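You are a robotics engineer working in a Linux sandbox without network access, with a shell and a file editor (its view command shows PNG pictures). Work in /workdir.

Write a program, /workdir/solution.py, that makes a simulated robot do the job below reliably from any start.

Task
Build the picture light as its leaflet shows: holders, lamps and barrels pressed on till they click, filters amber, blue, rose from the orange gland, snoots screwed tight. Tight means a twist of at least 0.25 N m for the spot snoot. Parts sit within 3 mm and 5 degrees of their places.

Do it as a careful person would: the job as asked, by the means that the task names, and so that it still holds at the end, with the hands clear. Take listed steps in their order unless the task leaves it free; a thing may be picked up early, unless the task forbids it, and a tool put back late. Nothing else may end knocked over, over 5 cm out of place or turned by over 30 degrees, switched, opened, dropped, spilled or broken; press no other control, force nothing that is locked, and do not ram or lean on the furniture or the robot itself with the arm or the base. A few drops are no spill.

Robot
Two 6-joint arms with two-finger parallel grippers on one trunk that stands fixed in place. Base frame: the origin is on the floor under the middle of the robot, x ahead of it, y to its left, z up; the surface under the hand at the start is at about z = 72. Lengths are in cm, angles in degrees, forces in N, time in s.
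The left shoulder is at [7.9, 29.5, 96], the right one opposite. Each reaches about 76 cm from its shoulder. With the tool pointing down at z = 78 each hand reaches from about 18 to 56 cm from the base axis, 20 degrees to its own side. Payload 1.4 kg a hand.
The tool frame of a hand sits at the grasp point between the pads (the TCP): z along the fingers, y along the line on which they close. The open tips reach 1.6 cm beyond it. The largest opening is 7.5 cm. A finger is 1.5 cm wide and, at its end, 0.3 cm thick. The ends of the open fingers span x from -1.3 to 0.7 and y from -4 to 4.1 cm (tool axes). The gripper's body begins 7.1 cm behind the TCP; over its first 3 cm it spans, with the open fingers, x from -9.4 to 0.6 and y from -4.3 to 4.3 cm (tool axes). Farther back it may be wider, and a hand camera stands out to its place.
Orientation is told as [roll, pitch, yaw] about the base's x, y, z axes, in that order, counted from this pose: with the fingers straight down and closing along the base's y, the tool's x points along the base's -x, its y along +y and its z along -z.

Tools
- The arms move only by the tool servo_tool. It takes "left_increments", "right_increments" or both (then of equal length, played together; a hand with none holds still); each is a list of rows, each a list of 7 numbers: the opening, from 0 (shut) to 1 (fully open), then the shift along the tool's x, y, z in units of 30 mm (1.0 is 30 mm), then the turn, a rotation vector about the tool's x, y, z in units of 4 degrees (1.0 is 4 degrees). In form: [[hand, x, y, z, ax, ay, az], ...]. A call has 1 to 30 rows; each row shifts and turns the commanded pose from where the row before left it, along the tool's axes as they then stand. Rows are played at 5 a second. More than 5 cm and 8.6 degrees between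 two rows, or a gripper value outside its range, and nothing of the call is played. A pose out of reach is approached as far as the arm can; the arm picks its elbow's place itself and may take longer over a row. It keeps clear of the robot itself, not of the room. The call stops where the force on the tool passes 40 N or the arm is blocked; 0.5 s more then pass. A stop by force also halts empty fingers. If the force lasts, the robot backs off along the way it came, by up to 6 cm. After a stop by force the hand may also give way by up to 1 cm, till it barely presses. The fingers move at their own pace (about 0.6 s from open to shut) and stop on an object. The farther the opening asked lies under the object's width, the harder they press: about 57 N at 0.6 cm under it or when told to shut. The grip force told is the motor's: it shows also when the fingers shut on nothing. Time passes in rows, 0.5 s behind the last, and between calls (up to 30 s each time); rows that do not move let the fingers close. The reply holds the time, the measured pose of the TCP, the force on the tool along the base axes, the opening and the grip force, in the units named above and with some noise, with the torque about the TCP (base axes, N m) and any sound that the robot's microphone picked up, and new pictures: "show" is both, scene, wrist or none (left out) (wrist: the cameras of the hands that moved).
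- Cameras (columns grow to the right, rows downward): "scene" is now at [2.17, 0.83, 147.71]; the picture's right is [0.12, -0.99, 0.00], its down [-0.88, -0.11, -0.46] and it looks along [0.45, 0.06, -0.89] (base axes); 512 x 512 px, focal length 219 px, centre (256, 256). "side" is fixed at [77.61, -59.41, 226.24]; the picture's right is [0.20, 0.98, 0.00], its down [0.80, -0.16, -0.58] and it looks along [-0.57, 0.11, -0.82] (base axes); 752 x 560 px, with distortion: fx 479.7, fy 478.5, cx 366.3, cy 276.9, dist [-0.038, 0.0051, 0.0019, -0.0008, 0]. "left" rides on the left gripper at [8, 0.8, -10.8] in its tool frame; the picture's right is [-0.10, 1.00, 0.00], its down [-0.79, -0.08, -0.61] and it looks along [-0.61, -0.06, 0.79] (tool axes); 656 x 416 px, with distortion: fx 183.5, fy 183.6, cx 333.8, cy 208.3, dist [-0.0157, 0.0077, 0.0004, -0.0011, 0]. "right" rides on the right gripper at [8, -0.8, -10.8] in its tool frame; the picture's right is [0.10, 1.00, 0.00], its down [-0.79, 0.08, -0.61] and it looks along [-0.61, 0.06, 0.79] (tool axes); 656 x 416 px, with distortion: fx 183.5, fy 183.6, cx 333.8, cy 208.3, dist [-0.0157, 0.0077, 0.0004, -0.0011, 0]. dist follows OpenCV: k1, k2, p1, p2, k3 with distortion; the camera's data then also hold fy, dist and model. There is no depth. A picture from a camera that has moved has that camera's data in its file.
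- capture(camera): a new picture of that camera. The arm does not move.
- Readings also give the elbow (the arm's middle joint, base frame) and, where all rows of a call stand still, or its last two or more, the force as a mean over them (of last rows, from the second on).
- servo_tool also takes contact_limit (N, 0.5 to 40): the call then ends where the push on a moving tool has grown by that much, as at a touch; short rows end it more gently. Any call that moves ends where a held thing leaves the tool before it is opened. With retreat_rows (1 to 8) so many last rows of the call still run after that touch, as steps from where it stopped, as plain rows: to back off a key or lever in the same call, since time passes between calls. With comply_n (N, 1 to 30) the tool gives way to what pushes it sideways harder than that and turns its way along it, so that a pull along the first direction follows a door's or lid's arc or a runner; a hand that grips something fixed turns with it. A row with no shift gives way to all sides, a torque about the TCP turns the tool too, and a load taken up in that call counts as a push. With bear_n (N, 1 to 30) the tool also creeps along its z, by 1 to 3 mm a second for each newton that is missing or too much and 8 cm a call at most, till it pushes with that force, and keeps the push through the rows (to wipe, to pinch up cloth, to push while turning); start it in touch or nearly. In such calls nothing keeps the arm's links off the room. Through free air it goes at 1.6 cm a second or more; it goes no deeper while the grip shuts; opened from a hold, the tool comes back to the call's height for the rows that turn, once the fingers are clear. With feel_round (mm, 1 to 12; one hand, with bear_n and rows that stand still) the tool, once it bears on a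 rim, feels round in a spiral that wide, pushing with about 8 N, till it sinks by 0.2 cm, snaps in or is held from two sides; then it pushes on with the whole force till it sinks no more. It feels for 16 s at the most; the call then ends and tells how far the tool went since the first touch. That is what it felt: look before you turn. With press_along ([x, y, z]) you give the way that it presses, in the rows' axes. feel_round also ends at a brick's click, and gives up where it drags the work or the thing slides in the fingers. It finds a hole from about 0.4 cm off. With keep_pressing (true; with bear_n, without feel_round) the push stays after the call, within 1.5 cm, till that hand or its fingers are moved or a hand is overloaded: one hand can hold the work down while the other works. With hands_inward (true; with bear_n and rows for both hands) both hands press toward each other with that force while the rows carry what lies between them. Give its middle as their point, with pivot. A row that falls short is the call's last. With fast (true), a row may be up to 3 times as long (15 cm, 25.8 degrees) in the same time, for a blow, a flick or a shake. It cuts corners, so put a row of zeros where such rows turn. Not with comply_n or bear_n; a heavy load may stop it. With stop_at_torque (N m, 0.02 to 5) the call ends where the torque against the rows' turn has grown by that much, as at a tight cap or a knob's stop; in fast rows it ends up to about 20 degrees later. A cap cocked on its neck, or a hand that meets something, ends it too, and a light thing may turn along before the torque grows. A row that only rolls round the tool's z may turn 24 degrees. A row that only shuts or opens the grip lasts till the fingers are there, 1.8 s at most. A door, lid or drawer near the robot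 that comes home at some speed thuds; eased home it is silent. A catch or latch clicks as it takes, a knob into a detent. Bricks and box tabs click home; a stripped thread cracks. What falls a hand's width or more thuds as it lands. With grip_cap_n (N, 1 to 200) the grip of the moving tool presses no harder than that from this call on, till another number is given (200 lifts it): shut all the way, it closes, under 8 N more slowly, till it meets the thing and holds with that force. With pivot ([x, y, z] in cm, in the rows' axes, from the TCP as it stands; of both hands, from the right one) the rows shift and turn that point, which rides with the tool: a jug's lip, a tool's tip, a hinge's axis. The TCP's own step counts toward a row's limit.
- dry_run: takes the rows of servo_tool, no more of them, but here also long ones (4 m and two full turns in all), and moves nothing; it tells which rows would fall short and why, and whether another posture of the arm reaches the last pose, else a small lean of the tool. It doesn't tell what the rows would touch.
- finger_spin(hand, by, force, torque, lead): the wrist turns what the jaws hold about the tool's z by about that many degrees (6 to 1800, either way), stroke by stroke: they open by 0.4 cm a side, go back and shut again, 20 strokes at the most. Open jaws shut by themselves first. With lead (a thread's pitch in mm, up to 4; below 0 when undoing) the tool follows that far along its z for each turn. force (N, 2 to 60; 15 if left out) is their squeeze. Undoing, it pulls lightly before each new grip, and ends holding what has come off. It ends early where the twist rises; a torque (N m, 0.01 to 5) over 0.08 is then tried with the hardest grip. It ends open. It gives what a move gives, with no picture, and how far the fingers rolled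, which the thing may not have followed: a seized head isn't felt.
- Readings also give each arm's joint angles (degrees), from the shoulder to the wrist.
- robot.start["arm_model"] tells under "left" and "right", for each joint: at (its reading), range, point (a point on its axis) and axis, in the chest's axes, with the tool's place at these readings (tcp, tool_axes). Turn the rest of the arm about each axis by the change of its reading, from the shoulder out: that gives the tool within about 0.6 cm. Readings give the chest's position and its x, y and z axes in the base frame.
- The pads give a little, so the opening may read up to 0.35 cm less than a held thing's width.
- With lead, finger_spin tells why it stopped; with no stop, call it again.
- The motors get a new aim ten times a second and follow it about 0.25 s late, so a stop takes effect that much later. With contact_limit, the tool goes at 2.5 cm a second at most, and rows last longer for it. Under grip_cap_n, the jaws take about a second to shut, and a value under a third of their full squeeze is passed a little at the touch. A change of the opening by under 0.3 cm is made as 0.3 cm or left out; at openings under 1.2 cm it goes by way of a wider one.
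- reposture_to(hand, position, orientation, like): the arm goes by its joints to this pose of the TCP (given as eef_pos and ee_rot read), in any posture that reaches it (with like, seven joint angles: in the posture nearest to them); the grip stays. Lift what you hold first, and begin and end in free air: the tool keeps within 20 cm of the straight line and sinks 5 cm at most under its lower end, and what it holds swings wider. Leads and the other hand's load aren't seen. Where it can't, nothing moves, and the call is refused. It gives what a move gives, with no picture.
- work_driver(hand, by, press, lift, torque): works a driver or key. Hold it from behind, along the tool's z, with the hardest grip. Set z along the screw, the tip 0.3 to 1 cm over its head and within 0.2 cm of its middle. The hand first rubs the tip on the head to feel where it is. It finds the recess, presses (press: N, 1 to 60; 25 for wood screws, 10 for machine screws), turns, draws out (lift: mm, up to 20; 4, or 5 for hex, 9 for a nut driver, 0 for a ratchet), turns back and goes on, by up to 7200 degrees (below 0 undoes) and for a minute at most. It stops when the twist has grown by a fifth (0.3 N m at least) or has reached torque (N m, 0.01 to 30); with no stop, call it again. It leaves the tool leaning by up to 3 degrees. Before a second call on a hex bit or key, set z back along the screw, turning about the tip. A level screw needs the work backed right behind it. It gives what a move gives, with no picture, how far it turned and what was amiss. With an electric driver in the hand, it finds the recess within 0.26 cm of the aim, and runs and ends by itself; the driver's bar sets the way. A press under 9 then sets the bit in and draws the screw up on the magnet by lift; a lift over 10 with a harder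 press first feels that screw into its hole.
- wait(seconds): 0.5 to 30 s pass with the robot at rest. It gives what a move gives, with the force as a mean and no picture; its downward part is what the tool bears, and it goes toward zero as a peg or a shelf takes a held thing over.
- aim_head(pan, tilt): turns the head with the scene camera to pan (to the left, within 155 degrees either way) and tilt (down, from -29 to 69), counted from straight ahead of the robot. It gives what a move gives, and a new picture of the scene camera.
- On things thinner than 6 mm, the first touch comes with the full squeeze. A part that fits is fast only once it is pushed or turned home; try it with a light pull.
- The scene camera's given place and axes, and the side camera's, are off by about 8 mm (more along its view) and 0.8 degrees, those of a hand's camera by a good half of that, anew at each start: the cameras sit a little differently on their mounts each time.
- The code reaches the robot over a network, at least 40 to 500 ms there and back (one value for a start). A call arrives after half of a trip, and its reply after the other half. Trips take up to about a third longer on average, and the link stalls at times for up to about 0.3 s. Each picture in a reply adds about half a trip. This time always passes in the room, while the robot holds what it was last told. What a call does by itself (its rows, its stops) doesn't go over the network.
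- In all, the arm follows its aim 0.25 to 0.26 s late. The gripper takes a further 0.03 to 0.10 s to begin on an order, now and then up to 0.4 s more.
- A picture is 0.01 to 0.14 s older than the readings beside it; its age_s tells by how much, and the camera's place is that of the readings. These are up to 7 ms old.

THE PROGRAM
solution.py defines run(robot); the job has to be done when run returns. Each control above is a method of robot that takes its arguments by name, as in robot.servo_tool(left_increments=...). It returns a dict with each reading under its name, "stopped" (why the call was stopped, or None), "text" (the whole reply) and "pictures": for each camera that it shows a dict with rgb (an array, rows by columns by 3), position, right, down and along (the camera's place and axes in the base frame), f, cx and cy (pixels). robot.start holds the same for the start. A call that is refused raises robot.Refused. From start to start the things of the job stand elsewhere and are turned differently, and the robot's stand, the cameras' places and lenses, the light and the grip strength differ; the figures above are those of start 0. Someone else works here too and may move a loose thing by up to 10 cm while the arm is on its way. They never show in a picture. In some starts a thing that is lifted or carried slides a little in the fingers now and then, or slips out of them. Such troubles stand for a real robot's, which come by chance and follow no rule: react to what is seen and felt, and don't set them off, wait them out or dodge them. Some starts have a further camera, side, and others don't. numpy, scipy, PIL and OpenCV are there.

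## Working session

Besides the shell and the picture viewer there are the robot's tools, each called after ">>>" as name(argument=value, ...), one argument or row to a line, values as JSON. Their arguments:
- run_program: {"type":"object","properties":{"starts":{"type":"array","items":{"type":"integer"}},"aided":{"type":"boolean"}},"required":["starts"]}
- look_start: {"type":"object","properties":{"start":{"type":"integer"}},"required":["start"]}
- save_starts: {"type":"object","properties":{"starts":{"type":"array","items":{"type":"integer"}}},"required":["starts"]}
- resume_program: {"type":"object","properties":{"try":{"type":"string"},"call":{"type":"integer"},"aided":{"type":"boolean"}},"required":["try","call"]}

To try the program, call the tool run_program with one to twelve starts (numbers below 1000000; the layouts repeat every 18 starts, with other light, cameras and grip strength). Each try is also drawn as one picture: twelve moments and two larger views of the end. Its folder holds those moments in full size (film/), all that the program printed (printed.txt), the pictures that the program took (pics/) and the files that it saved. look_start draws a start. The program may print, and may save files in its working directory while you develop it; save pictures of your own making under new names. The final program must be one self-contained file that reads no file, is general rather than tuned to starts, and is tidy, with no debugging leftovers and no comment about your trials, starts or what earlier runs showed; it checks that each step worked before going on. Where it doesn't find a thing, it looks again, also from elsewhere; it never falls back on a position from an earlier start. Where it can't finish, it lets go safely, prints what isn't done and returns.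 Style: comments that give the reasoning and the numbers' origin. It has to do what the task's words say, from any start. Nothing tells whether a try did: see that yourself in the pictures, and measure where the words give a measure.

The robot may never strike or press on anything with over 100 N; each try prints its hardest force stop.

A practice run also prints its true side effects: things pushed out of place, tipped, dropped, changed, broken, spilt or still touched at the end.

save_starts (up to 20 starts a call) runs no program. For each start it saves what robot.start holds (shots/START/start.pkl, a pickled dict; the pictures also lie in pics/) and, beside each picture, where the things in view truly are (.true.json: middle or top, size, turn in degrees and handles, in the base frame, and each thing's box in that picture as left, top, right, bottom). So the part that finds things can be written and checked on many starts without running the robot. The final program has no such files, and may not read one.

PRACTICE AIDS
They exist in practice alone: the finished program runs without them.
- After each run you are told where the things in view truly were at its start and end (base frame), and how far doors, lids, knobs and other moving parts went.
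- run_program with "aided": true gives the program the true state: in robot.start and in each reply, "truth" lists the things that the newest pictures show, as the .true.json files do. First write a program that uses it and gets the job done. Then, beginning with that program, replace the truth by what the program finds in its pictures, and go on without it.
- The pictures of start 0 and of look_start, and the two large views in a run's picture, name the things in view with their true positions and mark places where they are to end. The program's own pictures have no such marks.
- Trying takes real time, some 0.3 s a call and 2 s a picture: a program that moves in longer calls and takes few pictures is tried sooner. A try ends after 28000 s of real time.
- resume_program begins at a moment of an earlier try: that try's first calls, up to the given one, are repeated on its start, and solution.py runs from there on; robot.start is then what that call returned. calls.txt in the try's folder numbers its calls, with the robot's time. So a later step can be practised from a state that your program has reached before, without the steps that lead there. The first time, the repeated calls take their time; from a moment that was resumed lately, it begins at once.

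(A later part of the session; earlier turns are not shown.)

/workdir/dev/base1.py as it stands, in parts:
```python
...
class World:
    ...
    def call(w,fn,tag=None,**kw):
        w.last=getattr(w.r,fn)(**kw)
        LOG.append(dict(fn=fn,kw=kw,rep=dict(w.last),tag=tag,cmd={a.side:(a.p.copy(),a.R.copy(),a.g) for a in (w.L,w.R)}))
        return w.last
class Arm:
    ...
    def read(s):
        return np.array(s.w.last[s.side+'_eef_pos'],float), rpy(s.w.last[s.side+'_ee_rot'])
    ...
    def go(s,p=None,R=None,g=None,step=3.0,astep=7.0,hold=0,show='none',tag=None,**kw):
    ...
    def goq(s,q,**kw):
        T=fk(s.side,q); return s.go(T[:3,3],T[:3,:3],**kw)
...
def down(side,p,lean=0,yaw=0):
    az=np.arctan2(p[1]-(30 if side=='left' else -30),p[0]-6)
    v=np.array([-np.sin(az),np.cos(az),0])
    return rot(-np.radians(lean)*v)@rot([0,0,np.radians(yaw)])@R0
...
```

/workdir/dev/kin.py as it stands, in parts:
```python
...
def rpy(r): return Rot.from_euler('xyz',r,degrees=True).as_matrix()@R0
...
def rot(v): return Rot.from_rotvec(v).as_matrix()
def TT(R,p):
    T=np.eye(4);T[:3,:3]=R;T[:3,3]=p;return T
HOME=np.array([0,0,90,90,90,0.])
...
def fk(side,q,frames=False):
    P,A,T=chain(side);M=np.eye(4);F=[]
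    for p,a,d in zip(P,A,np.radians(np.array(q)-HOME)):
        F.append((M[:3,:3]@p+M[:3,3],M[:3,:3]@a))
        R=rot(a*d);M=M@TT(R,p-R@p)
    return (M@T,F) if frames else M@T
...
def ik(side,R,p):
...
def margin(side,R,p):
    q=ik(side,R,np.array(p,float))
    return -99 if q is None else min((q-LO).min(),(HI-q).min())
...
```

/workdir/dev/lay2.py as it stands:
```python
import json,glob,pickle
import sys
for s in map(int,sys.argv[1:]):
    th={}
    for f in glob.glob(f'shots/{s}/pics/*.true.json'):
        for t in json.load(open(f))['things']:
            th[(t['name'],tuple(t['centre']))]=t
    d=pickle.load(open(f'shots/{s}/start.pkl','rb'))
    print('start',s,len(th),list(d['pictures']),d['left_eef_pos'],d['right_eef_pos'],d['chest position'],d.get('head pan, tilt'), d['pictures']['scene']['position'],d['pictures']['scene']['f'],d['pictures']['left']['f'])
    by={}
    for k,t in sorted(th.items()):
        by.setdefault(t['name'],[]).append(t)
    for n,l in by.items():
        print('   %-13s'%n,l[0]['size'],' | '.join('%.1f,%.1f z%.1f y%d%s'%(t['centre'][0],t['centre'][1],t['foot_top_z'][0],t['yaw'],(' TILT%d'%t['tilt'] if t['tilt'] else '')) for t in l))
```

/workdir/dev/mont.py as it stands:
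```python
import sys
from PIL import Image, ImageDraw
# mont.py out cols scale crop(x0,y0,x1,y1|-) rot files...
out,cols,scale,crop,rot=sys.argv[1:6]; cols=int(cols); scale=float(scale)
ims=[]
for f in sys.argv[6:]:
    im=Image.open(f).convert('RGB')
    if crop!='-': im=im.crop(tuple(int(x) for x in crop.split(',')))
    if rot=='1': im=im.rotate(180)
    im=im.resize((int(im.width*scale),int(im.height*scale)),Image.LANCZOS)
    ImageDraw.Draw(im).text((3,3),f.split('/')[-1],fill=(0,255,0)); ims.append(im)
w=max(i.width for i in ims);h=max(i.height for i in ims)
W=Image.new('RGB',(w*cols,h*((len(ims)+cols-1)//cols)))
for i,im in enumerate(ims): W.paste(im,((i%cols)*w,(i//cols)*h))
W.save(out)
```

```bash
cd /workdir; cat > dev/stiff.py <<'E'
import pickle,sys; sys.path.insert(0,'dev')
from kin import *
np.set_printoptions(precision=2,suppress=True)
log=pickle.load(open(sys.argv[1],'rb'))
for side in ('left','right'):
    X=[];Y=[]
    for e in log[1:]:
        r=e['rep'];p,R,g=e['cmd'][side]
        qc=ik(side,R,p);q=ik(side,rpy(r[side+'_ee_rot']),np.array(r[side+'_eef_pos']))
        if qc is None: continue
        T,F=fk(side,q,True)
        J=np.array([np.r_[np.cross(a,T[:3,3]-o)/100,a] for o,a in F])
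        X.append(np.radians(q-qc));Y.append(J@np.r_[r[side+'_contact_force'],r[side+'_torque']])
    X=np.array(X);Y=np.array(Y)
    for j in range(6):
        c=np.polyfit(X[:,j],Y[:,j],1);print(side,j,c,'res',np.std(Y[:,j]-np.polyval(c,X[:,j])).round(3),'sd',Y[:,j].std().round(2))
print(log[100]['rep'].keys()); print(log[100]['rep']['pictures']['right'].keys())
E
python3 dev/stiff.py runs/005_start0/log.pkl
cat > dev/sfm.py <<'E'
import pickle,sys,cv2; sys.path.insert(0,'dev')
from kin import *
from scipy.optimize import least_squares
from scipy.sparse import lil_matrix
np.set_printoptions(precision=2,suppress=True,linewidth=200)
log=pickle.load(open(sys.argv[1],'rb'))
V=[]
for i,e in enumerate(log):
    if e.get('tag')=='cal':
        for side,c in e['rep']['pictures'].items(): V.append((i,side,c,e['rep']))
c=V[0][2];K=np.array([[c['f'],0,c['cx']],[0,c['fy'],c['cy']],[0,0,1]]);D=c['dist']
masks={}
for side in('left','right'):
    st=np.array([cv2.cvtColor(v[2]['rgb'],cv2.COLOR_RGB2GRAY) for v in V if v[1]==side]).astype(float)
    m=(np.percentile(st,85,axis=0)<100)&(st.std(0)<22)
    masks[side]=255*(1-cv2.dilate(cv2.morphologyEx(m.astype(np.uint8),cv2.MORPH_OPEN,np.ones((3,3))),np.ones((15,15))))
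cv2.imwrite('dev/m.png',np.hstack(list(masks.values())))
sift=cv2.SIFT_create(contrastThreshold=0.02,enable_precise_upscale=True)
F=[]
for i,side,c,r in V:
    k,d=sift.detectAndCompute(cv2.cvtColor(c['rgb'],cv2.COLOR_RGB2GRAY),masks[side])
    u=np.array([x.pt for x in k]);F.append((cv2.undistortPoints(u[:,None],K,D)[:,0],d))
bf=cv2.BFMatcher();par={}
def find(a):
    while par.setdefault(a,a)!=a: a=par[a]
    return a
for a in range(len(V)):
    for b in range(a):
        m=[x[0] for x in bf.knnMatch(F[a][1],F[b][1],k=2) if x[0].distance<0.7*x[1].distance]
        if len(m)<25: continue
        A=F[a][0][[x.queryIdx for x in m]];B=F[b][0][[x.trainIdx for x in m]]
        E,inl=cv2.findEssentialMat(A,B,np.eye(3),cv2.RANSAC,0.999,0.8/183)
        if inl is None or inl.sum()<20: continue
        for x,o in zip(m,inl[:,0]):
            if o: par[find((a,x.queryIdx))]=find((b,x.trainIdx))
tr={}
for k in list(par): tr.setdefault(find(k),[]).append(k)
tr=[t for t in tr.values() if len(t)>=4 and len({a for a,_ in t})==len(t)]
pickle.dump((V,[[(a,F[a][0][k]) for a,k in t] for t in tr]),open('dev/tracks.pkl','wb'))
print(len(tr),np.bincount([a for t in tr for a,_ in t]))
E
time python3 dev/sfm.py runs/005_start0/log.pkl
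```

```text
left 0 [21.27  0.02] res 0.159 sd 0.17
left 1 [-18.46  -0.  ] res 0.256 sd 0.31
left 2 [87.09 -0.39] res 0.357 sd 0.78
left 3 [-41.9   -0.18] res 0.488 sd 0.56
left 4 [-2.35 -0.04] res 0.102 sd 0.1
left 5 [4.13 0.04] res 0.072 sd 0.08
right 0 [22.1   0.06] res 0.213 sd 0.23
right 1 [4.68 0.13] res 0.579 sd 0.59
right 2 [72.85  0.13] res 0.505 sd 0.92
right 3 [9.57 0.31] res 0.671 sd 0.68
right 4 [ 0.45 -0.02] res 0.107 sd 0.11
right 5 [ 5.03 -0.03] res 0.078 sd 0.09
dict_keys(['stopped', 'text', 'time_s', 'left_eef_pos', 'left_ee_rot', 'left_contact_force', 'left_mean force', 'left_torque', 'left_width', 'left_grip_force', 'left_joint angles', 'left_elbow', 'right_eef_pos', 'right_ee_rot', 'right_contact_force', 'right_mean force', 'right_torque', 'right_width', 'right_grip_force', 'right_joint angles', 'right_elbow', "right joints allow a turn about the tool's z of", 'chest position', 'chest axes', 'head pan, tilt', 'truth', 'pictures'])
dict_keys(['position', 'right', 'down', 'along', 'f', 'cx', 'cy', 'fy', 'dist', 'model', 'age_s', 'rgb'])
1267 [ 39 131  91 145 221 283 251  72 189 201 240 303  13 257  71 280  16 230 199 218  64  97 216   1 120  46 179   7 119  35  54 180 116 132  85 174 188 206  56 195 199 182  98 152 219 153 133  47 113
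 172 120 110  96 207 289 197 118   0 178 189]
real	1m45.135s
user	2m0.623s
sys	0m0.966s
```

```bash
cd /workdir; cat > dev/ba.py <<'E'
import pickle,sys,cv2; sys.path.insert(0,'dev')
from kin import *
import scipy.sparse as sp, scipy.sparse.linalg as spl
np.set_printoptions(precision=2,suppress=True,linewidth=200)
V,tr=pickle.load(open('dev/tracks.pkl','rb'))
Rc=np.array([Rot.from_matrix(np.c_[c['right'],c['down'],c['along']]).as_matrix() for _,_,c,_ in V]);Pc=np.array([c['position'] for _,_,c,_ in V])
R,P=Rc.copy(),Pc.copy()
def tri(t):
    A=np.zeros((3,3));b=np.zeros(3)
    for a,u in t:
        d=R[a]@np.r_[u,1];d/=np.linalg.norm(d);M=np.eye(3)-np.outer(d,d);A+=M;b+=M@P[a]
    return np.linalg.solve(A,b)
X=np.array([tri(t) for t in tr])
ok=[i for i,t in enumerate(tr) if all((R[a].T@(X[i]-P[a]))[2]>5 for a,_ in t)]
tr=[tr[i] for i in ok];X=X[ok]
ci=np.array([a for t in tr for a,_ in t]);pi=np.array([i for i,t in enumerate(tr) for _ in t]);U=np.array([u for t in tr for _,u in t])
def skew(v):
    S=np.zeros(v.shape[:-1]+(3,3));S[...,0,1]=-v[...,2];S[...,0,2]=v[...,1];S[...,1,2]=-v[...,0];return S-np.swapaxes(S,-1,-2)
n=len(V);N=6*n+3*len(X)
for it in range(40):
    sc=max(0.5,10*0.8**it)
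    d=X[pi]-P[ci];c=np.einsum('nji,nj->ni',R[ci],d);z=np.maximum(c[:,2:],1)
    r=(c[:,:2]/z-U)*183.5;w=1/np.sqrt(1+(r**2).sum(1)/sc**2)/0.4
    Jp=np.zeros((len(r),2,3));Jp[:,0,0]=Jp[:,1,1]=1/z[:,0];Jp[:,:,2]=-c[:,:2]/z**2;Jp*=183.5*w[:,None,None]
    JX=Jp@np.swapaxes(R[ci],1,2);J=np.concatenate([JX@skew(d),-JX,JX],2)
    cols=np.concatenate([6*ci[:,None]+np.arange(6),6*n+3*pi[:,None]+np.arange(3)],1)
    A=sp.csr_matrix((J.ravel(),(np.repeat(np.arange(2*len(r)),9),np.repeat(cols,2,0).ravel())),shape=(2*len(r),N))
    pw=np.r_[np.tile([1/0.06**2]*3+[1/1.**2]*3,n),np.zeros(3*len(X))]
    pr=np.r_[np.c_[Rot.from_matrix(R@np.swapaxes(Rc,1,2)).as_rotvec(),P-Pc].ravel(),np.zeros(3*len(X))]
    dx=-spl.spsolve((A.T@A+sp.diags(pw+1e-3)).tocsc(),A.T@(r*w[:,None]).ravel()+pw*pr)
    dc=dx[:6*n].reshape(-1,6);R=Rot.from_rotvec(dc[:,:3]).as_matrix()@R;P=P+dc[:,3:];X=X+dx[6*n:].reshape(-1,3)
e=np.linalg.norm(r,axis=1);print('median',np.median(e),(e<1).mean())
cnt=np.bincount(ci[e<1],minlength=n)
for k,(i,side,c,rep) in enumerate(V):
    Q=rpy(rep[side+'_ee_rot']);p=np.array(rep[side+'_eef_pos']);dR=R[k]@Rc[k].T
    if cnt[k]>60: print(i,side[0],cnt[k],'rot(tool)',np.round(Q.T@np.degrees(Rot.from_matrix(dR).as_rotvec()),1),'dcam',P[k]-Pc[k],'dtcp',P[k]+dR@(p-Pc[k])-p,'q',np.round(ik(side,Q,p)))
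pickle.dump((R,P,X,cnt),open('dev/ba.pkl','wb'))
E
time python3 dev/ba.py
```

```text
median 0.24560802878716922 0.8718487394957983
99 r 106 rot(tool) [-2.4 -0.4  3.4] dcam [0.39 0.12 0.05] dtcp [0.5  0.08 0.14] q [  2.  12. 109.  58.  91.  12.]
100 r 68 rot(tool) [-1.5  1.   3.5] dcam [-0.23  0.62  0.17] dtcp [-0.29  0.43 -0.01] q [54. 34. 73. 56. 88. 37.]
101 r 124 rot(tool) [-1.9 -1.6  3.5] dcam [-0.06  0.17 -0.11] dtcp [0.23 0.18 0.23] q [ -5.   4. 107.  54.  92. -25.]
102 r 186 rot(tool) [-1.8  0.5  3.4] dcam [0.23 0.21 0.18] dtcp [0.21 0.08 0.1 ] q [31. 35. 86. 41. 90. 27.]
103 r 256 rot(tool) [-1.6  1.   3. ] dcam [0.15 0.2  0.68] dtcp [0.03 0.19 0.49] q [ 28.   4. 111.  37.  88.  48.]
104 r 199 rot(tool) [-1.6  1.1  3.6] dcam [0.58 0.38 0.21] dtcp [0.38 0.23 0.06] q [35. 47. 52. 76. 89. 49.]
106 r 153 rot(tool) [-0.8  1.3  3.6] dcam [0.71 0.13 0.18] dtcp [ 0.4  -0.03 -0.06] q [42. 39. 81. 47. 89. 71.]
107 r 185 rot(tool) [-2.3 -0.6  3.4] dcam [0.32 0.1  0.16] dtcp [0.41 0.06 0.34] q [ -2.  10. 116.  27.  91.  -1.]
108 r 202 rot(tool) [-2.   0.3  3.3] dcam [0.13 0.19 0.46] dtcp [0.12 0.1  0.43] q [ 19.   2. 111.  40.  89.  25.]
109 r 260 rot(tool) [-1.9  0.6  3.4] dcam [0.45 0.1  0.47] dtcp [0.38 0.02 0.36] q [23. 26. 91. 41. 89. 35.]
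111 r 216 rot(tool) [-0.7  1.5  3.2] dcam [0.52 0.05 0.51] dtcp [ 0.23 -0.01  0.19] q [38. 25. 91. 40. 87. 71.]
113 r 229 rot(tool) [-1.3  1.2  3.5] dcam [0.63 0.07 0.55] dtcp [ 0.38 -0.    0.34] q [30. 17. 91. 60. 89. 64.]
115 r 195 rot(tool) [-1.8  1.   3.5] dcam [0.65 0.02 0.55] dtcp [ 0.49 -0.03  0.4 ] q [20. 21. 88. 58. 89. 49.]
116 r 170 rot(tool) [-2.3  0.2  3.3] dcam [0.38 0.08 0.53] dtcp [0.37 0.05 0.53] q [  4.  -2. 123.  32.  89.  23.]
117 r 184 rot(tool) [-1.   1.3  3.4] dcam [ 0.53 -0.06  0.37] dtcp [ 0.24 -0.16  0.12] q [ 40.  14. 121.  30.  88.  71.]
119 r 76 rot(tool) [-2.1 -0.4  3.4] dcam [-0.47  0.23  0.  ] dtcp [-0.37  0.19  0.13] q [ 36.  12. 112.  26.  89.  -1.]
120 r 184 rot(tool) [-1.5  0.8  3.3] dcam [0.   0.33 0.46] dtcp [-0.06  0.2   0.29] q [41. 20. 91. 43. 88. 40.]
122 r 102 rot(tool) [-2.1 -1.   3.3] dcam [-0.26  0.16 -0.08] dtcp [-0.11  0.19  0.17] q [ 18.  18.  93.  45.  90. -18.]
124 r 142 rot(tool) [-1.7  0.5  3.5] dcam [-0.08  0.48  0.22] dtcp [-0.08  0.31  0.15] q [39. 20. 88. 59. 90. 27.]
126 r 83 rot(tool) [-1.5  1.1  3.2] dcam [-0.03  0.45  0.27] dtcp [-0.1   0.33  0.05] q [48. 54. 39. 60. 88. 36.]
131 l 149 rot(tool) [ 0.8 -0.9 -0.5] dcam [-0.19  0.24 -0.15] dtcp [-0.08  0.29  0.07] q [ -3.  -1. 128.  27.  88.  34.]
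132 l 98 rot(tool) [-0.3 -1.  -0.9] dcam [-0.36 -0.47 -0.34] dtcp [-0.14 -0.37 -0.15] q [28. 29. 95. 38. 90.  4.]
133 l 98 rot(tool) [-1.  -0.6 -0.8] dcam [-0.77 -0.43 -0.48] dtcp [-0.48 -0.34 -0.32] q [ 32.  29.  90.  41.  91. -24.]
135 l 140 rot(tool) [ 1.2 -0.8 -0.6] dcam [-0.26  0.52 -0.43] dtcp [-0.06  0.53 -0.27] q [-12.   2. 112.  57.  90.  33.]
136 l 149 rot(tool) [ 0.3 -1.1 -0.7] dcam [-0.17 -0.64 -0.15] dtcp [-0.01 -0.56  0.05] q [38. 21. 85. 53. 88. 37.]
137 l 170 rot(tool) [ 1.  -0.9 -0.6] dcam [-0.11  0.26 -0.21] dtcp [ 0.03  0.3  -0.02] q [ -3.   9. 124.  27.  89.  38.]
139 l 152 rot(tool) [ 1.  -0.6 -0.4] dcam [-0.    0.27 -0.27] dtcp [ 0.14  0.27 -0.12] q [ -1.  23. 108.  32.  88.  43.]
140 l 150 rot(tool) [ 1.1 -0.3 -0.5] dcam [0.04 0.55 0.04] dtcp [0.15 0.56 0.17] q [ -2.  20. 108.  24.  87.  64.]
141 l 153 rot(tool) [ 1.4 -0.5 -0.8] dcam [-0.03  0.45 -0.27] dtcp [ 0.14  0.45 -0.16] q [ 5. 14. 97. 61. 88. 57.]
142 l 74 rot(tool) [-1.  -0.8 -0.9] dcam [-0.65 -0.64 -0.48] dtcp [-0.33 -0.57 -0.33] q [ 40.  50.  42.  74.  90. -16.]
143 l 116 rot(tool) [ 1.1 -0.6 -0.5] dcam [ 0.29 -0.37 -0.35] dtcp [ 0.45 -0.37 -0.22] q [42. 46. 51. 67. 88. 87.]
144 l 174 rot(tool) [ 0.4 -1.  -0.6] dcam [ 0.   -0.26 -0.4 ] dtcp [ 0.14 -0.19 -0.23] q [18. 37. 89. 38. 89. 28.]
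145 l 118 rot(tool) [-0.4 -0.9 -0.7] dcam [-0.29 -0.39 -0.13] dtcp [-0.14 -0.24  0.07] q [24. 22. 91. 37. 90.  4.]
146 l 112 rot(tool) [ 0.6 -1.2 -0.7] dcam [-0.11 -0.5  -0.45] dtcp [ 0.1  -0.45 -0.25] q [37. 22. 90. 60. 90. 49.]
148 l 75 rot(tool) [ 0.5 -1.3 -0.6] dcam [-0.18 -0.07 -0.59] dtcp [ 0.07 -0.04 -0.4 ] q [ 6. 46. 56. 78. 90. 15.]
149 l 157 rot(tool) [ 0.5 -1.2 -0.7] dcam [-0.29 -0.06 -0.25] dtcp [-0.12  0.01 -0.04] q [ 15.  -7. 123.  49.  88.  30.]
150 l 94 rot(tool) [-0.5 -1.2 -1. ] dcam [-0.77 -0.29 -0.49] dtcp [-0.44 -0.24 -0.3 ] q [ 19.  15.  95.  66.  89. -16.]
151 l 80 rot(tool) [-1.  -0.9 -1. ] dcam [-0.84 -0.18 -0.49] dtcp [-0.47 -0.15 -0.37] q [ 24.  46.  57.  75.  89. -34.]
152 l 77 rot(tool) [-1.1 -0.8 -0.5] dcam [-0.96 -0.49 -0.46] dtcp [-0.71 -0.41 -0.26] q [ 37.  -5. 139.  17.  91. -19.]
153 l 173 rot(tool) [ 0.8 -1.  -0.2] dcam [-0.11 -0.43 -0.23] dtcp [ 0.05 -0.43 -0.02] q [ 32.  23. 105.  32.  89.  52.]
154 l 243 rot(tool) [ 0.8 -0.9 -0.3] dcam [ 0.07 -0.36 -0.11] dtcp [ 0.22 -0.34  0.1 ] q [27. 31. 86. 39. 89. 53.]
155 l 159 rot(tool) [ 0.9 -0.7 -0.5] dcam [ 0.04  0.27 -0.01] dtcp [0.15 0.31 0.16] q [  4.  16. 103.  35.  88.  51.]
156 l 105 rot(tool) [ 0.  -1.1 -0.9] dcam [-0.47 -0.27 -0.53] dtcp [-0.25 -0.19 -0.34] q [ 15.  14. 119.  39.  89.   2.]
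158 l 135 rot(tool) [ 1.5 -0.2 -0.7] dcam [ 0.13  0.72 -0.04] dtcp [0.3  0.69 0.05] q [ 6. 27. 77. 63. 88. 73.]
159 l 159 rot(tool) [-0.2 -1.  -1. ] dcam [-0.35 -0.08 -0.33] dtcp [-0.15  0.04 -0.15] q [  9.  28.  78.  60.  90. -10.]
real	1m15.986s
user	1m14.150s
sys	0m1.884s
```

```bash
cd /workdir; cat > dev/fitarm.py <<'E'
import pickle,sys; sys.path.insert(0,'dev')
from kin import *
from scipy.optimize import least_squares
np.set_printoptions(precision=2,suppress=True,linewidth=200)
V,tr=pickle.load(open('dev/tracks.pkl','rb'));R,P,X,cnt=pickle.load(open('dev/ba.pkl','rb'))
log=pickle.load(open('runs/005_start0/log.pkl','rb'))
D=[]
for k,(i,side,c,rep) in enumerate(V):
    if cnt[k]<70: continue
    Q=rpy(rep[side+'_ee_rot']);p=np.array(rep[side+'_eef_pos'])
    C=TT(Rot.from_matrix(np.c_[c['right'],c['down'],c['along']]).as_matrix(),c['position'])
    D.append(dict(i=i,side=side,C=C,M=np.linalg.inv(TT(Q,p))@C,T=TT(R[k],P[k]),rep=rep,qc=ik(side,*log[i]['cmd'][side][1::-1])))
M={}
for side in('left','right'):
    Ms=np.array([d['M'] for d in D if d['side']==side]);M[side]=TT(Rot.from_matrix(Ms[:,:3,:3]).mean().as_matrix(),Ms[:,:3,3].mean(0))
    print(side,repr(np.round(M[side],4)),Ms[:,:3,3].std(0))
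for d in D:
    T=d['C']@np.linalg.inv(M[d['side']]);d['q']=ik(d['side'],T[:3,:3],T[:3,3])
    T,F=fk(d['side'],d['q'],True)
    pts=[(F[1][0]+F[2][0])/2,(F[2][0]+F[3][0])/2,F[3][0],F[4][0],F[5][0]+T[:3,2]*3]; ms=[1.5,1.,.45,.4,.8]; first=[1,2,3,4,5]
    d['tau']=np.array([sum(m*np.cross(x-o,[0,0,-9.81])@a/100 for x,m,f in zip(pts,ms,first) if f>=j) for j,(o,a) in enumerate(F)])
    d['e']=d['qc']-d['q']
def res(x,use,pr=False):
    G=TT(rot(np.radians(x[:3])),x[3:6]);out=[]
    for d in D:
        y=x[7:].reshape(2,-1)[int(d['side']=='right')]
        q=d['q']+y[:6]+use[0]*y[12:18]*d['tau']+use[1]*y[18:24]*d['e']+use[2]*y[24:30]*np.sign(d['tau'])+use[3]*y[30:36]*(d['q']-HOME)/100
        C=fk(d['side'],q)@M[d['side']]@TT(rot(np.radians(y[6:9])),y[9:12])
        T=d['T'].copy();T[:3,3]=(T[:3,3]-[35,0,75])*(1+x[6]/100);T=G@T;T[:3,3]+=[35,0,75]
        r=np.r_[np.degrees(Rot.from_matrix(C[:3,:3]@T[:3,:3].T).as_rotvec()),C[:3,3]-T[:3,3]];out.append(r)
        if pr: print(d['i'],r,d['e'],d['tau'])
    return np.array(out)
for use in ([0,0,0,0],[1,0,0,0],[0,1,0,0],[1,1,0,0],[1,1,1,0],[1,1,1,1]):
    sg=np.r_[[5]*7,np.tile(np.r_[[3]*6,[.5]*6,[.5]*18,[1]*6],2)]
    s=least_squares(lambda x:np.r_[(res(x,use)/0.08).ravel(),x/sg],np.zeros(len(sg)),max_nfev=8)
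    print(use,'rms',res(s.x,use).std(0),'gauge',s.x[:7]);print(s.x[7:].reshape(2,-1,6)[:,[0,1]+[2+i for i in range(4) if use[i]]].reshape(2,-1))
    if use==[1,1,0,0]: res(s.x,use,True)
E
time python3 dev/fitarm.py
```

```text
left array([[ -0.1 ,  -0.79,  -0.61,   7.98],
       [  1.  ,  -0.08,  -0.06,   0.8 ],
       [  0.  ,  -0.61,   0.79, -10.76],
       [  0.  ,   0.  ,   0.  ,   1.  ]]) [0.02 0.02 0.02]
right array([[  0.1 ,  -0.79,  -0.61,   7.97],
       [  1.  ,   0.08,   0.06,  -0.85],
       [  0.  ,  -0.61,   0.79, -10.69],
       [  0.  ,   0.  ,   0.  ,   1.  ]]) [0.03 0.02 0.02]
[0, 0, 0, 0] rms [0.08 0.13 0.17 0.05 0.07 0.05] gauge [ 0.22  0.97 -1.02  0.17 -0.09  0.21 -1.52]
[[ 0.21  0.86 -0.09 -1.18 -0.03  0.05  0.26 -0.1   0.04 -0.41  0.37  0.26]
 [-1.38  0.71  0.3  -0.55 -2.47  3.18 -0.16  0.14  0.19  0.1   0.5   0.07]]
[1, 0, 0, 0] rms [0.08 0.07 0.17 0.05 0.07 0.04] gauge [ 0.22  0.89 -1.05  0.16 -0.11  0.22 -1.54]
[[ 0.26  0.28  0.19 -1.2   0.02  0.05  0.28 -0.12  0.02 -0.41  0.28  0.38 -0.    0.03 -0.05  0.55 -0.18 -0.  ]
 [-1.39  0.04  0.31 -0.47 -2.42  3.19 -0.19  0.16  0.21  0.11  0.39  0.2   0.    0.04  0.01  0.39 -0.3   0.  ]]
[0, 1, 0, 0] rms [0.05 0.1  0.07 0.05 0.04 0.05] gauge [ 0.24  1.06 -0.98  0.2  -0.08  0.16 -1.67]
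[[ 0.3   0.97 -0.13 -1.15  0.01  0.08  0.26 -0.11  0.03 -0.39  0.38  0.34 -0.46 -0.05 -0.03 -0.02 -0.12 -0.14]
 [-1.26  0.89  0.19 -0.65 -2.57  3.2  -0.08  0.1   0.16  0.1   0.49  0.1  -0.45 -0.04 -0.06 -0.05 -0.2  -0.1 ]]
[1, 1, 0, 0] rms [0.04 0.05 0.06 0.05 0.04 0.04] gauge [ 0.27  0.99 -1.    0.19 -0.07  0.19 -1.69]
[[ 0.33  0.33  0.09 -1.12  0.09  0.08  0.29 -0.13  0.01 -0.4   0.31  0.44 -0.    0.04 -0.04  0.5   0.    0.   -0.45 -0.05 -0.02 -0.02 -0.13 -0.14]
 [-1.27  0.24  0.2  -0.57 -2.55  3.21 -0.12  0.13  0.18  0.11  0.4   0.21  0.    0.04  0.01  0.33 -0.13  0.   -0.43 -0.06 -0.04 -0.03 -0.19 -0.1 ]]
99 [ 0.08  0.05  0.01 -0.    0.01  0.01] [-0.29 -1.26  0.86 -0.77 -0.77  0.7 ] [ 0.    6.91  5.1   0.02 -0.01 -0.  ]
101 [ 0.07  0.02 -0.04 -0.01 -0.04 -0.03] [-0.07 -0.22 -0.91 -1.05 -0.43 -0.49] [ 0.    6.17  5.64  0.36 -0.01 -0.  ]
102 [-0.03 -0.06  0.01  0.03  0.06  0.01] [ 0.39  1.07 -0.68 -1.31 -0.48  0.92] [ 0.   10.53  5.5   0.43  0.    0.  ]
103 [-0.02 -0.03 -0.08 -0.   -0.05 -0.03] [-0.11 -1.02  1.28  0.12 -0.57  0.92] [0.   6.47 5.85 0.64 0.02 0.  ]
104 [0.05 0.03 0.09 0.04 0.05 0.03] [ 0.32  1.19 -1.02  0.72  0.61  0.65] [ 0.   11.89  5.41  0.11  0.01 -0.  ]
106 [-0.05  0.    0.04 -0.01  0.04  0.06] [ 0.43  1.17 -0.77 -1.2  -0.6  -0.56] [ 0.   10.99  5.4   0.3   0.01 -0.  ]
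107 [ 0.03 -0.   -0.07 -0.04 -0.02 -0.04] [-0.   -1.51  1.3  -1.43 -0.54 -0.46] [ 0.    7.03  5.53  0.62 -0.01  0.  ]
108 [-0.   -0.    0.02 -0.01 -0.04 -0.01] [ 0.4  -1.14 -0.97  0.55 -0.52  0.9 ] [0.   6.23 5.85 0.61 0.01 0.  ]
109 [-0.01  0.03  0.02 -0.04  0.02  0.01] [ 0.43  1.13 -1.15  0.64 -0.06  0.75] [ 0.    9.53  5.71  0.52  0.01 -0.  ]
111 [ 0.02 -0.02 -0.03 -0.02 -0.02 -0.02] [ 0.41 -1.33 -0.54 -1.33  0.29  1.01] [0.   9.53 5.75 0.55 0.02 0.  ]
113 [ 0.03  0.01  0.06 -0.07  0.02  0.03] [ 0.4   0.97 -0.94  0.28 -0.33  0.86] [0.   8.17 5.61 0.3  0.01 0.  ]
115 [ 0.1   0.04  0.09 -0.05  0.02  0.03] [ 0.34  0.98 -0.57 -0.36  0.26  0.84] [0.   8.8  5.59 0.3  0.01 0.  ]
116 [-0.02 -0.04  0.02 -0.09 -0.   -0.04] [-0.31 -0.82  1.12 -1.53 -0.94 -0.84] [0.   5.38 5.7  0.63 0.01 0.  ]
117 [-0.02 -0.02 -0.06 -0.04  0.03  0.02] [ 0.57  0.93 -0.89 -1.05 -0.53  0.99] [0.   7.08 4.89 0.36 0.01 0.  ]
119 [-0.09 -0.02 -0.02  0.03  0.07  0.03] [ 0.43  1.13 -1.34  0.61  0.65 -0.84] [0.   7.47 5.67 0.68 0.   0.  ]
120 [-0.03 -0.01 -0.07  0.08 -0.03 -0.  ] [ 0.68  1.01 -0.92  0.39 -0.17  1.01] [ 0.    8.84  5.88  0.6   0.01 -0.  ]
122 [ 0.04  0.03 -0.1   0.08  0.04 -0.  ] [ 0.46 -0.87 -0.83 -1.54  0.97  0.76] [ 0.    8.5   5.83  0.56  0.   -0.  ]
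124 [ 0.03 -0.06  0.02  0.11 -0.   -0.02] [ 0.57 -1.15  0.94  0.4  -0.3   0.93] [ 0.    8.64  5.61  0.3   0.   -0.  ]
126 [-0.08 -0.03 -0.    0.03  0.09 -0.01] [ 0.29  1.55 -1.33 -1.23  0.74  0.7 ] [ 0.   12.94  5.87  0.65  0.02  0.  ]
131 [-0.01  0.04 -0.05 -0.02 -0.04 -0.01] [-0.41 -0.8  -0.14  0.72 -0.59  0.49] [ 0.    5.31  5.49  0.61  0.02 -0.  ]
132 [ 0.07 -0.11 -0.09  0.   -0.03 -0.06] [ 0.29  1.1  -1.4   1.03  0.38 -0.67] [ 0.    9.72  5.42  0.42  0.   -0.  ]
133 [ 0.01  0.06 -0.02  0.08 -0.01  0.04] [ 0.42 -1.24 -1.34  0.95  0.53 -0.73] [ 0.    9.88  5.61  0.47 -0.    0.  ]
135 [ 0.07  0.08  0.18 -0.01 -0.07  0.07] [-0.17 -0.63  0.48 -0.61 -0.49 -0.59] [ 0.    5.78  5.44  0.2   0.   -0.  ]
136 [-0.   -0.1  -0.07 -0.09 -0.06  0.02] [ 0.09  1.26 -1.47  0.38 -0.   -0.69] [0.   8.99 5.82 0.5  0.01 0.  ]
137 [ 0.02  0.02 -0.01 -0.01 -0.05 -0.07] [-0.47  0.79  0.75 -0.8  -0.72 -0.68] [ 0.    6.48  5.07  0.45  0.01 -0.  ]
139 [-0.   -0.01 -0.05 -0.02  0.01 -0.06] [-0.43 -1.12  0.4  -0.39  0.26  0.58] [0.   8.56 5.15 0.4  0.02 0.  ]
140 [ 0.02  0.01 -0.05 -0.06  0.01 -0.09] [-0.43 -1.14  0.65 -0.88 -0.46  0.55] [0.   8.49 5.49 0.64 0.02 0.  ]
141 [ 0.02  0.04  0.05  0.04 -0.    0.02] [ 0.45 -0.88 -0.95  0.35  0.44 -0.42] [0.   7.65 5.45 0.18 0.01 0.  ]
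142 [ 0.02  0.04 -0.13  0.01 -0.01  0.1 ] [ 0.3   1.52 -1.77  1.27  0.24 -0.62] [ 0.   12.3   5.54  0.33 -0.   -0.  ]
143 [-0.05  0.04 -0.02  0.04  0.05  0.03] [ 0.41 -1.77  1.01 -0.89  0.25  0.8 ] [ 0.   12.06  5.65  0.37  0.02  0.  ]
144 [-0.06 -0.01  0.07  0.03  0.03 -0.02] [-0.02 -1.21  0.62 -0.71  0.11 -0.73] [ 0.   10.62  5.36  0.41  0.01  0.  ]
145 [-0.   -0.03 -0.02 -0.03 -0.02  0.01] [ 0.27 -0.82  0.49  0.4   0.34 -0.91] [ 0.    9.2   5.94  0.69  0.   -0.  ]
146 [-0.1  -0.01 -0.08 -0.01 -0.04  0.03] [ 0.29  0.42 -0.88  0.78 -0.66  0.56] [0.   8.69 5.46 0.19 0.   0.  ]
148 [-0.02  0.1   0.02  0.05  0.02  0.03] [-0.3   1.39 -1.37  0.94 -0.17 -0.7 ] [ 0.   11.69  5.31 -0.   -0.   -0.  ]
149 [-0.06 -0.06  0.02 -0.03 -0.1  -0.03] [ 0.43 -0.65  0.81 -0.73  0.1   0.37] [0.   4.44 5.56 0.36 0.02 0.  ]
150 [-0.   -0.01 -0.05 -0.02 -0.01  0.06] [ 0.46  1.19 -1.41  0.74  0.79 -0.72] [ 0.    7.6   5.4   0.1   0.01 -0.  ]
151 [ 0.01  0.04 -0.03  0.11  0.02  0.01] [ 0.59  1.51 -1.56  1.11  0.61 -0.73] [ 0.   11.73  5.35  0.03  0.01 -0.  ]
152 [ 0.01  0.06  0.07  0.01 -0.04  0.06] [ 0.58 -0.8   0.66 -0.59  0.81  0.42] [ 0.    4.5   5.21  0.65 -0.01 -0.  ]
153 [-0.   -0.02 -0.    0.   -0.07 -0.03] [-0.39  1.15 -1.25  0.95 -0.51  0.5 ] [0.   8.76 5.37 0.49 0.01 0.  ]
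154 [ 0.   -0.    0.09  0.01  0.06 -0.02] [-0.13  1.44 -1.66  1.26 -0.37  0.46] [ 0.   10.28  5.74  0.56  0.01  0.  ]
155 [-0.05  0.01  0.15 -0.01  0.06 -0.02] [-0.02 -1.19  0.92 -0.75 -0.22 -0.67] [ 0.    8.14  5.72  0.59  0.02 -0.  ]
156 [-0.   -0.12  0.01 -0.01 -0.05 -0.08] [ 0.34 -0.89  0.5   0.69  0.62 -0.97] [0.   6.94 4.81 0.18 0.01 0.  ]
158 [-0.03  0.05  0.03 -0.02  0.04  0.02] [ 0.49  1.   -1.66  0.76  0.88  0.59] [0.   9.67 5.63 0.31 0.02 0.  ]
159 [ 0.02 -0.05 -0.01 -0.05  0.05 -0.03] [ 0.51 -1.17  0.35 -0.21  0.73 -0.78] [ 0.    9.76  5.66  0.34  0.   -0.  ]
[1, 1, 1, 0] rms [0.04 0.04 0.06 0.05 0.04 0.04] gauge [ 0.27  1.   -0.99  0.19 -0.07  0.17 -1.68]
[[ 0.33  0.31  0.1  -1.15  0.1   0.09  0.28 -0.13  0.01 -0.4   0.3   0.45 -0.    0.04 -0.04  0.46  0.04 -0.   -0.45 -0.04 -0.01 -0.02 -0.13 -0.14 -0.    0.01  0.    0.05 -0.01 -0.  ]
 [-1.28  0.26  0.15 -0.51 -2.53  3.19 -0.16  0.14  0.18  0.11  0.39  0.23  0.    0.04  0.01  0.34 -0.08  0.   -0.44 -0.06 -0.03 -0.03 -0.16 -0.1  -0.    0.01  0.   -0.01 -0.05  0.  ]]
[1, 1, 1, 1] rms [0.04 0.04 0.06 0.04 0.04 0.04] gauge [ 0.26  1.02 -0.98  0.16 -0.06  0.21 -1.84]
[[ 0.38  0.27 -0.13 -1.31  0.09  0.15  0.28 -0.13  0.01 -0.4   0.31  0.45 -0.    0.05  0.02  0.08  0.04 -0.   -0.4  -0.04 -0.   -0.02 -0.12 -0.13 -0.    0.01 -0.    0.05 -0.01  0.01 -0.18 -0.43
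  -0.38 -0.67 -0.2  -0.09]
 [-1.25  0.41  0.52 -0.74 -2.52  3.2  -0.16  0.15  0.18  0.14  0.43  0.2  -0.    0.03 -0.03  0.22 -0.07 -0.   -0.41 -0.06 -0.03 -0.02 -0.16 -0.11  0.    0.01  0.01 -0.02 -0.05 -0.   -0.06 -0.27
  -0.49 -0.39  0.39  0.08]]
real	0m25.593s
user	0m28.616s
sys	0m0.143s
```

```bash
cd /workdir
cat > dev/base2.py <<'E'
OFF={'right':np.array([-1.27,0.24,0.2,-0.57,-2.55,3.21]),'left':np.array([0.33,0.33,0.09,-1.12,0.09,0.08])}
BAND=np.array([.33,1.15,1.0,.75,.55,.7]); PLAY=np.array([-.44,-.05,-.03,-.02,-.16,-.12])
def sag(side,q):
    T,F=fk(side,q,True)
    pts=[(F[1][0]+F[2][0])/2,(F[2][0]+F[3][0])/2,F[3][0],F[4][0],F[5][0]+T[:3,2]*3]; ms=[1.5,1.,.45,.4,.8]
    return np.array([0,.04,0,.4,0,0])*np.array([sum(m*np.cross(x-o,[0,0,-9.81])@a/100 for f,(x,m) in enumerate(zip(pts,ms)) if f+1>=j) for j,(o,a) in enumerate(F)])
def qread(A):
    p,R=A.read(); return ik(A.side,R,p)
def qtrue(A):
    q=qread(A); return q+OFF[A.side]+sag(A.side,q)+PLAY*np.clip(ik(A.side,A.R,A.p)-q,-.7,.7)
def true(A): return fk(A.side,qtrue(A))
def move(A,p,R,n=2,tag=None,show='none',**kw):
    qt=ik(A.side,R,np.array(p,float))
    for i in range(n):
        d=qt-qtrue(A)
        A.goq(qread(A)+d+BAND*np.sign(d)*(abs(d)>0.12),hold=1,tag=tag,show=show if i==n-1 else 'none',**kw)
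    T=true(A); print('   true err',T[:3,3]-p,np.degrees(Rot.from_matrix(T[:3,:3]@R.T).as_rotvec()))
def truth(w,name,near):
    return min([t for t in w.last['truth'] if t['name']==name],key=lambda t:np.hypot(t['centre'][0]-near[0],t['centre'][1]-near[1]))
E
cat > dev/mk.sh <<'E'
#!/bin/bash
(sed '/^if __name__/,$d' /workdir/dev/kin.py; cat /workdir/dev/base1.py /workdir/dev/base2.py; cat) > /workdir/solution.py
E
dev/mk.sh <<'E'
def show(w,A,B,name):
    s=1 if A.side=='left' else -1
    u=np.array([1,-s,0])/2**.5; c=np.array([36,0,92.])
    base=down(A.side,c,90,-45*s)
    B.go(c+u*9+[0,0,12],rpy([0,0,-45*s]))
    move(A,c-u*2,base,n=1)
    move(B,c+u*8+[0,0,-1],rpy([0,0,-45*s]),show='wrist',tag=name)
    for roll in (45,90,-45,-90):
        move(A,c-u*2,base@rot([0,0,np.radians(roll)]),n=1); w.call('capture',tag=name,camera=B.side)
    move(A,c-u*2,base,n=1)
    move(B,c+u*16+[0,0,-3],rpy([0,0,-45*s])@rot([0,np.radians(-0),0]),n=1)
    move(A,c+[0,0,2],down(A.side,c,130,-45*s),n=1); w.call('capture',tag=name,camera=B.side)
    move(A,c-u*2,base,n=1)
    B.go(B.p+[0,0,10]); B.go([30,-40*s,98],rpy([0,0,0]))
def main(w,L,R):
    L.go([30,40,98],rpy([0,0,0]))
    for A,B,name,p,yaw,g in ((R,L,'holder',[45.6,-9.6,78.2],26,0),(R,L,'barrel',[35.8,-20.1,77.5],0,0),(R,L,'filter',[45.9,1.7,75.1],40,0),(L,R,'lamp',[25.7,22.6,76.6],7,0),(L,R,'snoot',[36,36.7,76.3],0,0)):
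        p=np.array(p);Q=down(A.side,p,5 if name=='filter' else 0,yaw)
        B.go([30,40*(1 if B is L else -1),98],rpy([0,0,0]))
        A.go(p+[0,0,14],Q); move(A,p+[0,0,6],Q,show='wrist',tag=name); move(A,p,Q,step=1,show='wrist',tag=name)
        A.go(g=0,hold=5,grip_cap_n=30,show='wrist',tag=name)
        A.go(A.p+[0,0,6],step=1,show='wrist',tag=name); A.go(A.p+[0,0,10])
        show(w,A,B,name)
        A.go(p+[0,0,16],Q); move(A,p+[0,0,3],Q); move(A,p,Q,step=.5); A.go(g=1,hold=4); A.go(A.p+[0,0,4],step=1); A.go(A.p+[0,0,12])
    # look at the right hand from the left one
    c=np.array([38,0,92.])
    move(R,c+[0,-6,0],down('right',c,0,0),n=1)
    for p,Q in (([30,18,95],rpy([0,0,-90])@rot([0,np.radians(-30),0])),):
        print(margin('left',Q,p))
        if margin('left',Q,p)>0:
            move(L,p,Q,show='wrist',tag='hand')
            for yaw in (45,90,135,-45):
                move(R,c+[0,-6,0],down('right',c,0,yaw),n=1); w.call('capture',tag='hand',camera='left')
E
```

```text
(no output)
```

>>> run_program(
  starts=[0],
  aided=true,
)

```text
start 0: the program crashed; ended at 20 s after 11 calls; force stops 0; side effects: none; picture: runs/006_start0/film.png
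truly, at the start (base frame, cm): ceiling bar middle [34.9, 5.8, 74.5], turned -89.0 degrees; amber filter middle [19.8, 2.1, 73.9], turned -14.0 degrees; blue filter middle [21.2, -6.7, 73.9], turned 89.0 degrees; rose filter middle [45.9, 1.7, 73.9], turned -91.0 degrees; lamp holder middle [22.2, -23.4, 76.2], turned -104.0 degrees; spot lamp middle [47.1, 29.6, 75.0], turned 62.0 degrees; spot barrel middle [18.5, -14.5, 75.7], turned 82.0 degrees; spot snoot middle [19.5, 43.2, 75.0], turned 11.0 degrees; lamp holder middle [45.6, -9.6, 76.2], turned -64.0 degrees; spot lamp middle [25.7, 22.6, 75.0], turned 7.0 degrees; spot barrel middle [35.8, -20.1, 75.7], turned 172.0 degrees; spot snoot middle [46.1, 18.2, 75.0], turned 43.0 degrees; lamp holder middle [40.8, -38.0, 73.9], turned 178.0 degrees; spot lamp middle [21.7, 16.5, 75.0], turned 169.0 degrees; spot barrel middle [46.1, -23.7, 75.7], turned -113.0 degrees; spot snoot middle [36.0, 36.7, 75.0], turned 105.0 degrees
truly, at the end (base frame, cm): ceiling bar middle [34.9, 5.8, 74.5], turned -89.0 degrees; amber filter middle [19.8, 2.1, 73.9], turned -14.0 degrees; blue filter middle [21.2, -6.7, 73.9], turned 89.0 degrees; rose filter middle [44.7, 4.9, 73.9], turned -62.0 degrees; lamp holder middle [22.2, -23.4, 76.2], turned -104.0 degrees; spot lamp middle [47.1, 29.6, 75.0], turned 62.0 degrees; spot barrel middle [18.5, -14.5, 75.7], turned 82.0 degrees; spot snoot middle [19.5, 43.2, 75.0], turned 11.0 degrees; lamp holder middle [51.0, -5.2, 74.3], turned -24.0 degrees; spot lamp middle [25.7, 22.6, 75.0], turned 7.0 degrees; spot barrel middle [35.8, -20.1, 75.7], turned 172.0 degrees; spot snoot middle [46.1, 18.2, 75.0], turned 43.0 degrees; lamp holder middle [40.8, -38.0, 73.9], turned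 178.0 degrees; spot lamp middle [21.7, 16.5, 75.0], turned 169.0 degrees; spot barrel middle [46.1, -23.7, 75.7], turned -113.0 degrees; spot snoot middle [36.0, 36.7, 75.0], turned 105.0 degrees
 26.] err [-0.66  0.41  0.48] dq [ 0.45 -5.67  9.34 -5.3  -0.39  2.65] F [-6.6, -3.3, -3.2] w 7.5 0.2 t 5.1
4 holder r cmd [45.34 -9.89 83.61] [-3.1  1.2 31.4] err [-0.49 -0.07  1.36] dq [-0.28 -3.23  2.68 -0.35 -0.96  1.51] F [1.1, -0.9, 1.4] w 7.5 0.0 t 6.6
5 holder r cmd [45.49 -9.54 84.45] [-3.2  0.7 31.7] err [-0.69 -0.19  0.51] dq [-0.19 -3.19  4.61 -1.95 -0.71  1.43] F [-6.8, -4.5, -0.8] w 7.5 0.1 t 7.6
   true err [-0.8  -0.14  0.11] [-0.03  0.4  -0.55]
6 holder r cmd [ 45.38 -10.22  77.63] [-3.2  1.2 31. ] err [-0.4   0.4   1.41] dq [ 0.36 -3.17  2.49 -0.55 -0.52  1.48] F [0.4, -0.3, 1.6] w 7.5 0.0 t 9.9
7 holder r cmd [ 45.79 -10.02  78.42] [-2.6  0.7 30.8] err [-0.77  0.16  0.6 ] dq [ 0.5  -3.22  4.62 -2.22 -0.04  1.47] F [-2.6, -0.7, 0.7] w 7.5 0.1 t 10.9
   true err [-0.75 -0.14  0.16] [-0.07  0.05 -0.54]
8 holder r cmd [ 45.79 -10.02  78.42] [-2.6  0.7 30.8] err [-0.76  0.15  0.6 ] dq [ 0.48 -3.09  4.39 -2.02 -0.04  1.46] F [-3.1, -1.4, 1.8] w 4.9 28.1 t 14.1
9 holder r cmd [ 45.79 -10.02  84.42] [-2.6  0.7 30.8] err [-1.13 -0.15 -1.72] dq [ 0.36 -0.84  5.77 -3.56 -0.08  1.34] F [-1.4, -0.1, -1.9] w 4.9 27.4 t 15.9
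STOP stopped in row 4 (right hand): the held thing left the tool; the commanded pose is now the measured one
10  r cmd [ 45.79 -10.02  94.42] [-2.6  0.7 30.8] err [-0.93 -0.1  -3.6 ] dq None F [0.8, -0.5, -1.4] w 2.92 0.0 t 17.8
    | heard: thud
    | stopped in row 4 (right hand): the held thing left the tool; the commanded pose is now the measured one
11  l cmd [ 42.36   6.36 104.  ] [ 0.  0. 45.] err [-4.67 12.04 -2.63] dq None F [-5.2, 1.4, -3.5] w 7.5 0.0 t 20.3
Traceback (most recent call last):
  File "solution.py", line 95, in run
    try: main(w,w.L,w.R)
         ~~~~^^^^^^^^^^^
  File "solution.py", line 138, in main
    show(w,A,B,name)
    ~~~~^^^^^^^^^^^^
  File "solution.py", line 121, in show
    move(A,c-u*2,base,n=1)
    ~~~~^^^^^^^^^^^^^^^^^^
  File "solution.py", line 111, in move
    d=qt-qtrue(A)
         ~~~~~^^^
  File "solution.py", line 106, in qtrue
    q=qread(A); return q+OFF[A.side]+sag(A.side,q)+PLAY*np.clip(ik(A.side,A.R,A.p)-q,-.7,.7)
                                                                ~~~~~~~~~~~~~~~~~~^~
TypeError: unsupported operand type(s) for -: 'NoneType' and 'float'
```

```bash
cd /workdir; ls runs/006_start0/pics/*right.png; python3 dev/mont.py dev/m.png 2 3 210,70,470,230 0 $(ls runs/006_start0/pics/*right.png | tail -4)
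```

```text
runs/006_start0/pics/000_right.png
runs/006_start0/pics/006_right.png
runs/006_start0/pics/008_right.png
runs/006_start0/pics/010_right.png
runs/006_start0/pics/011_right.png
```

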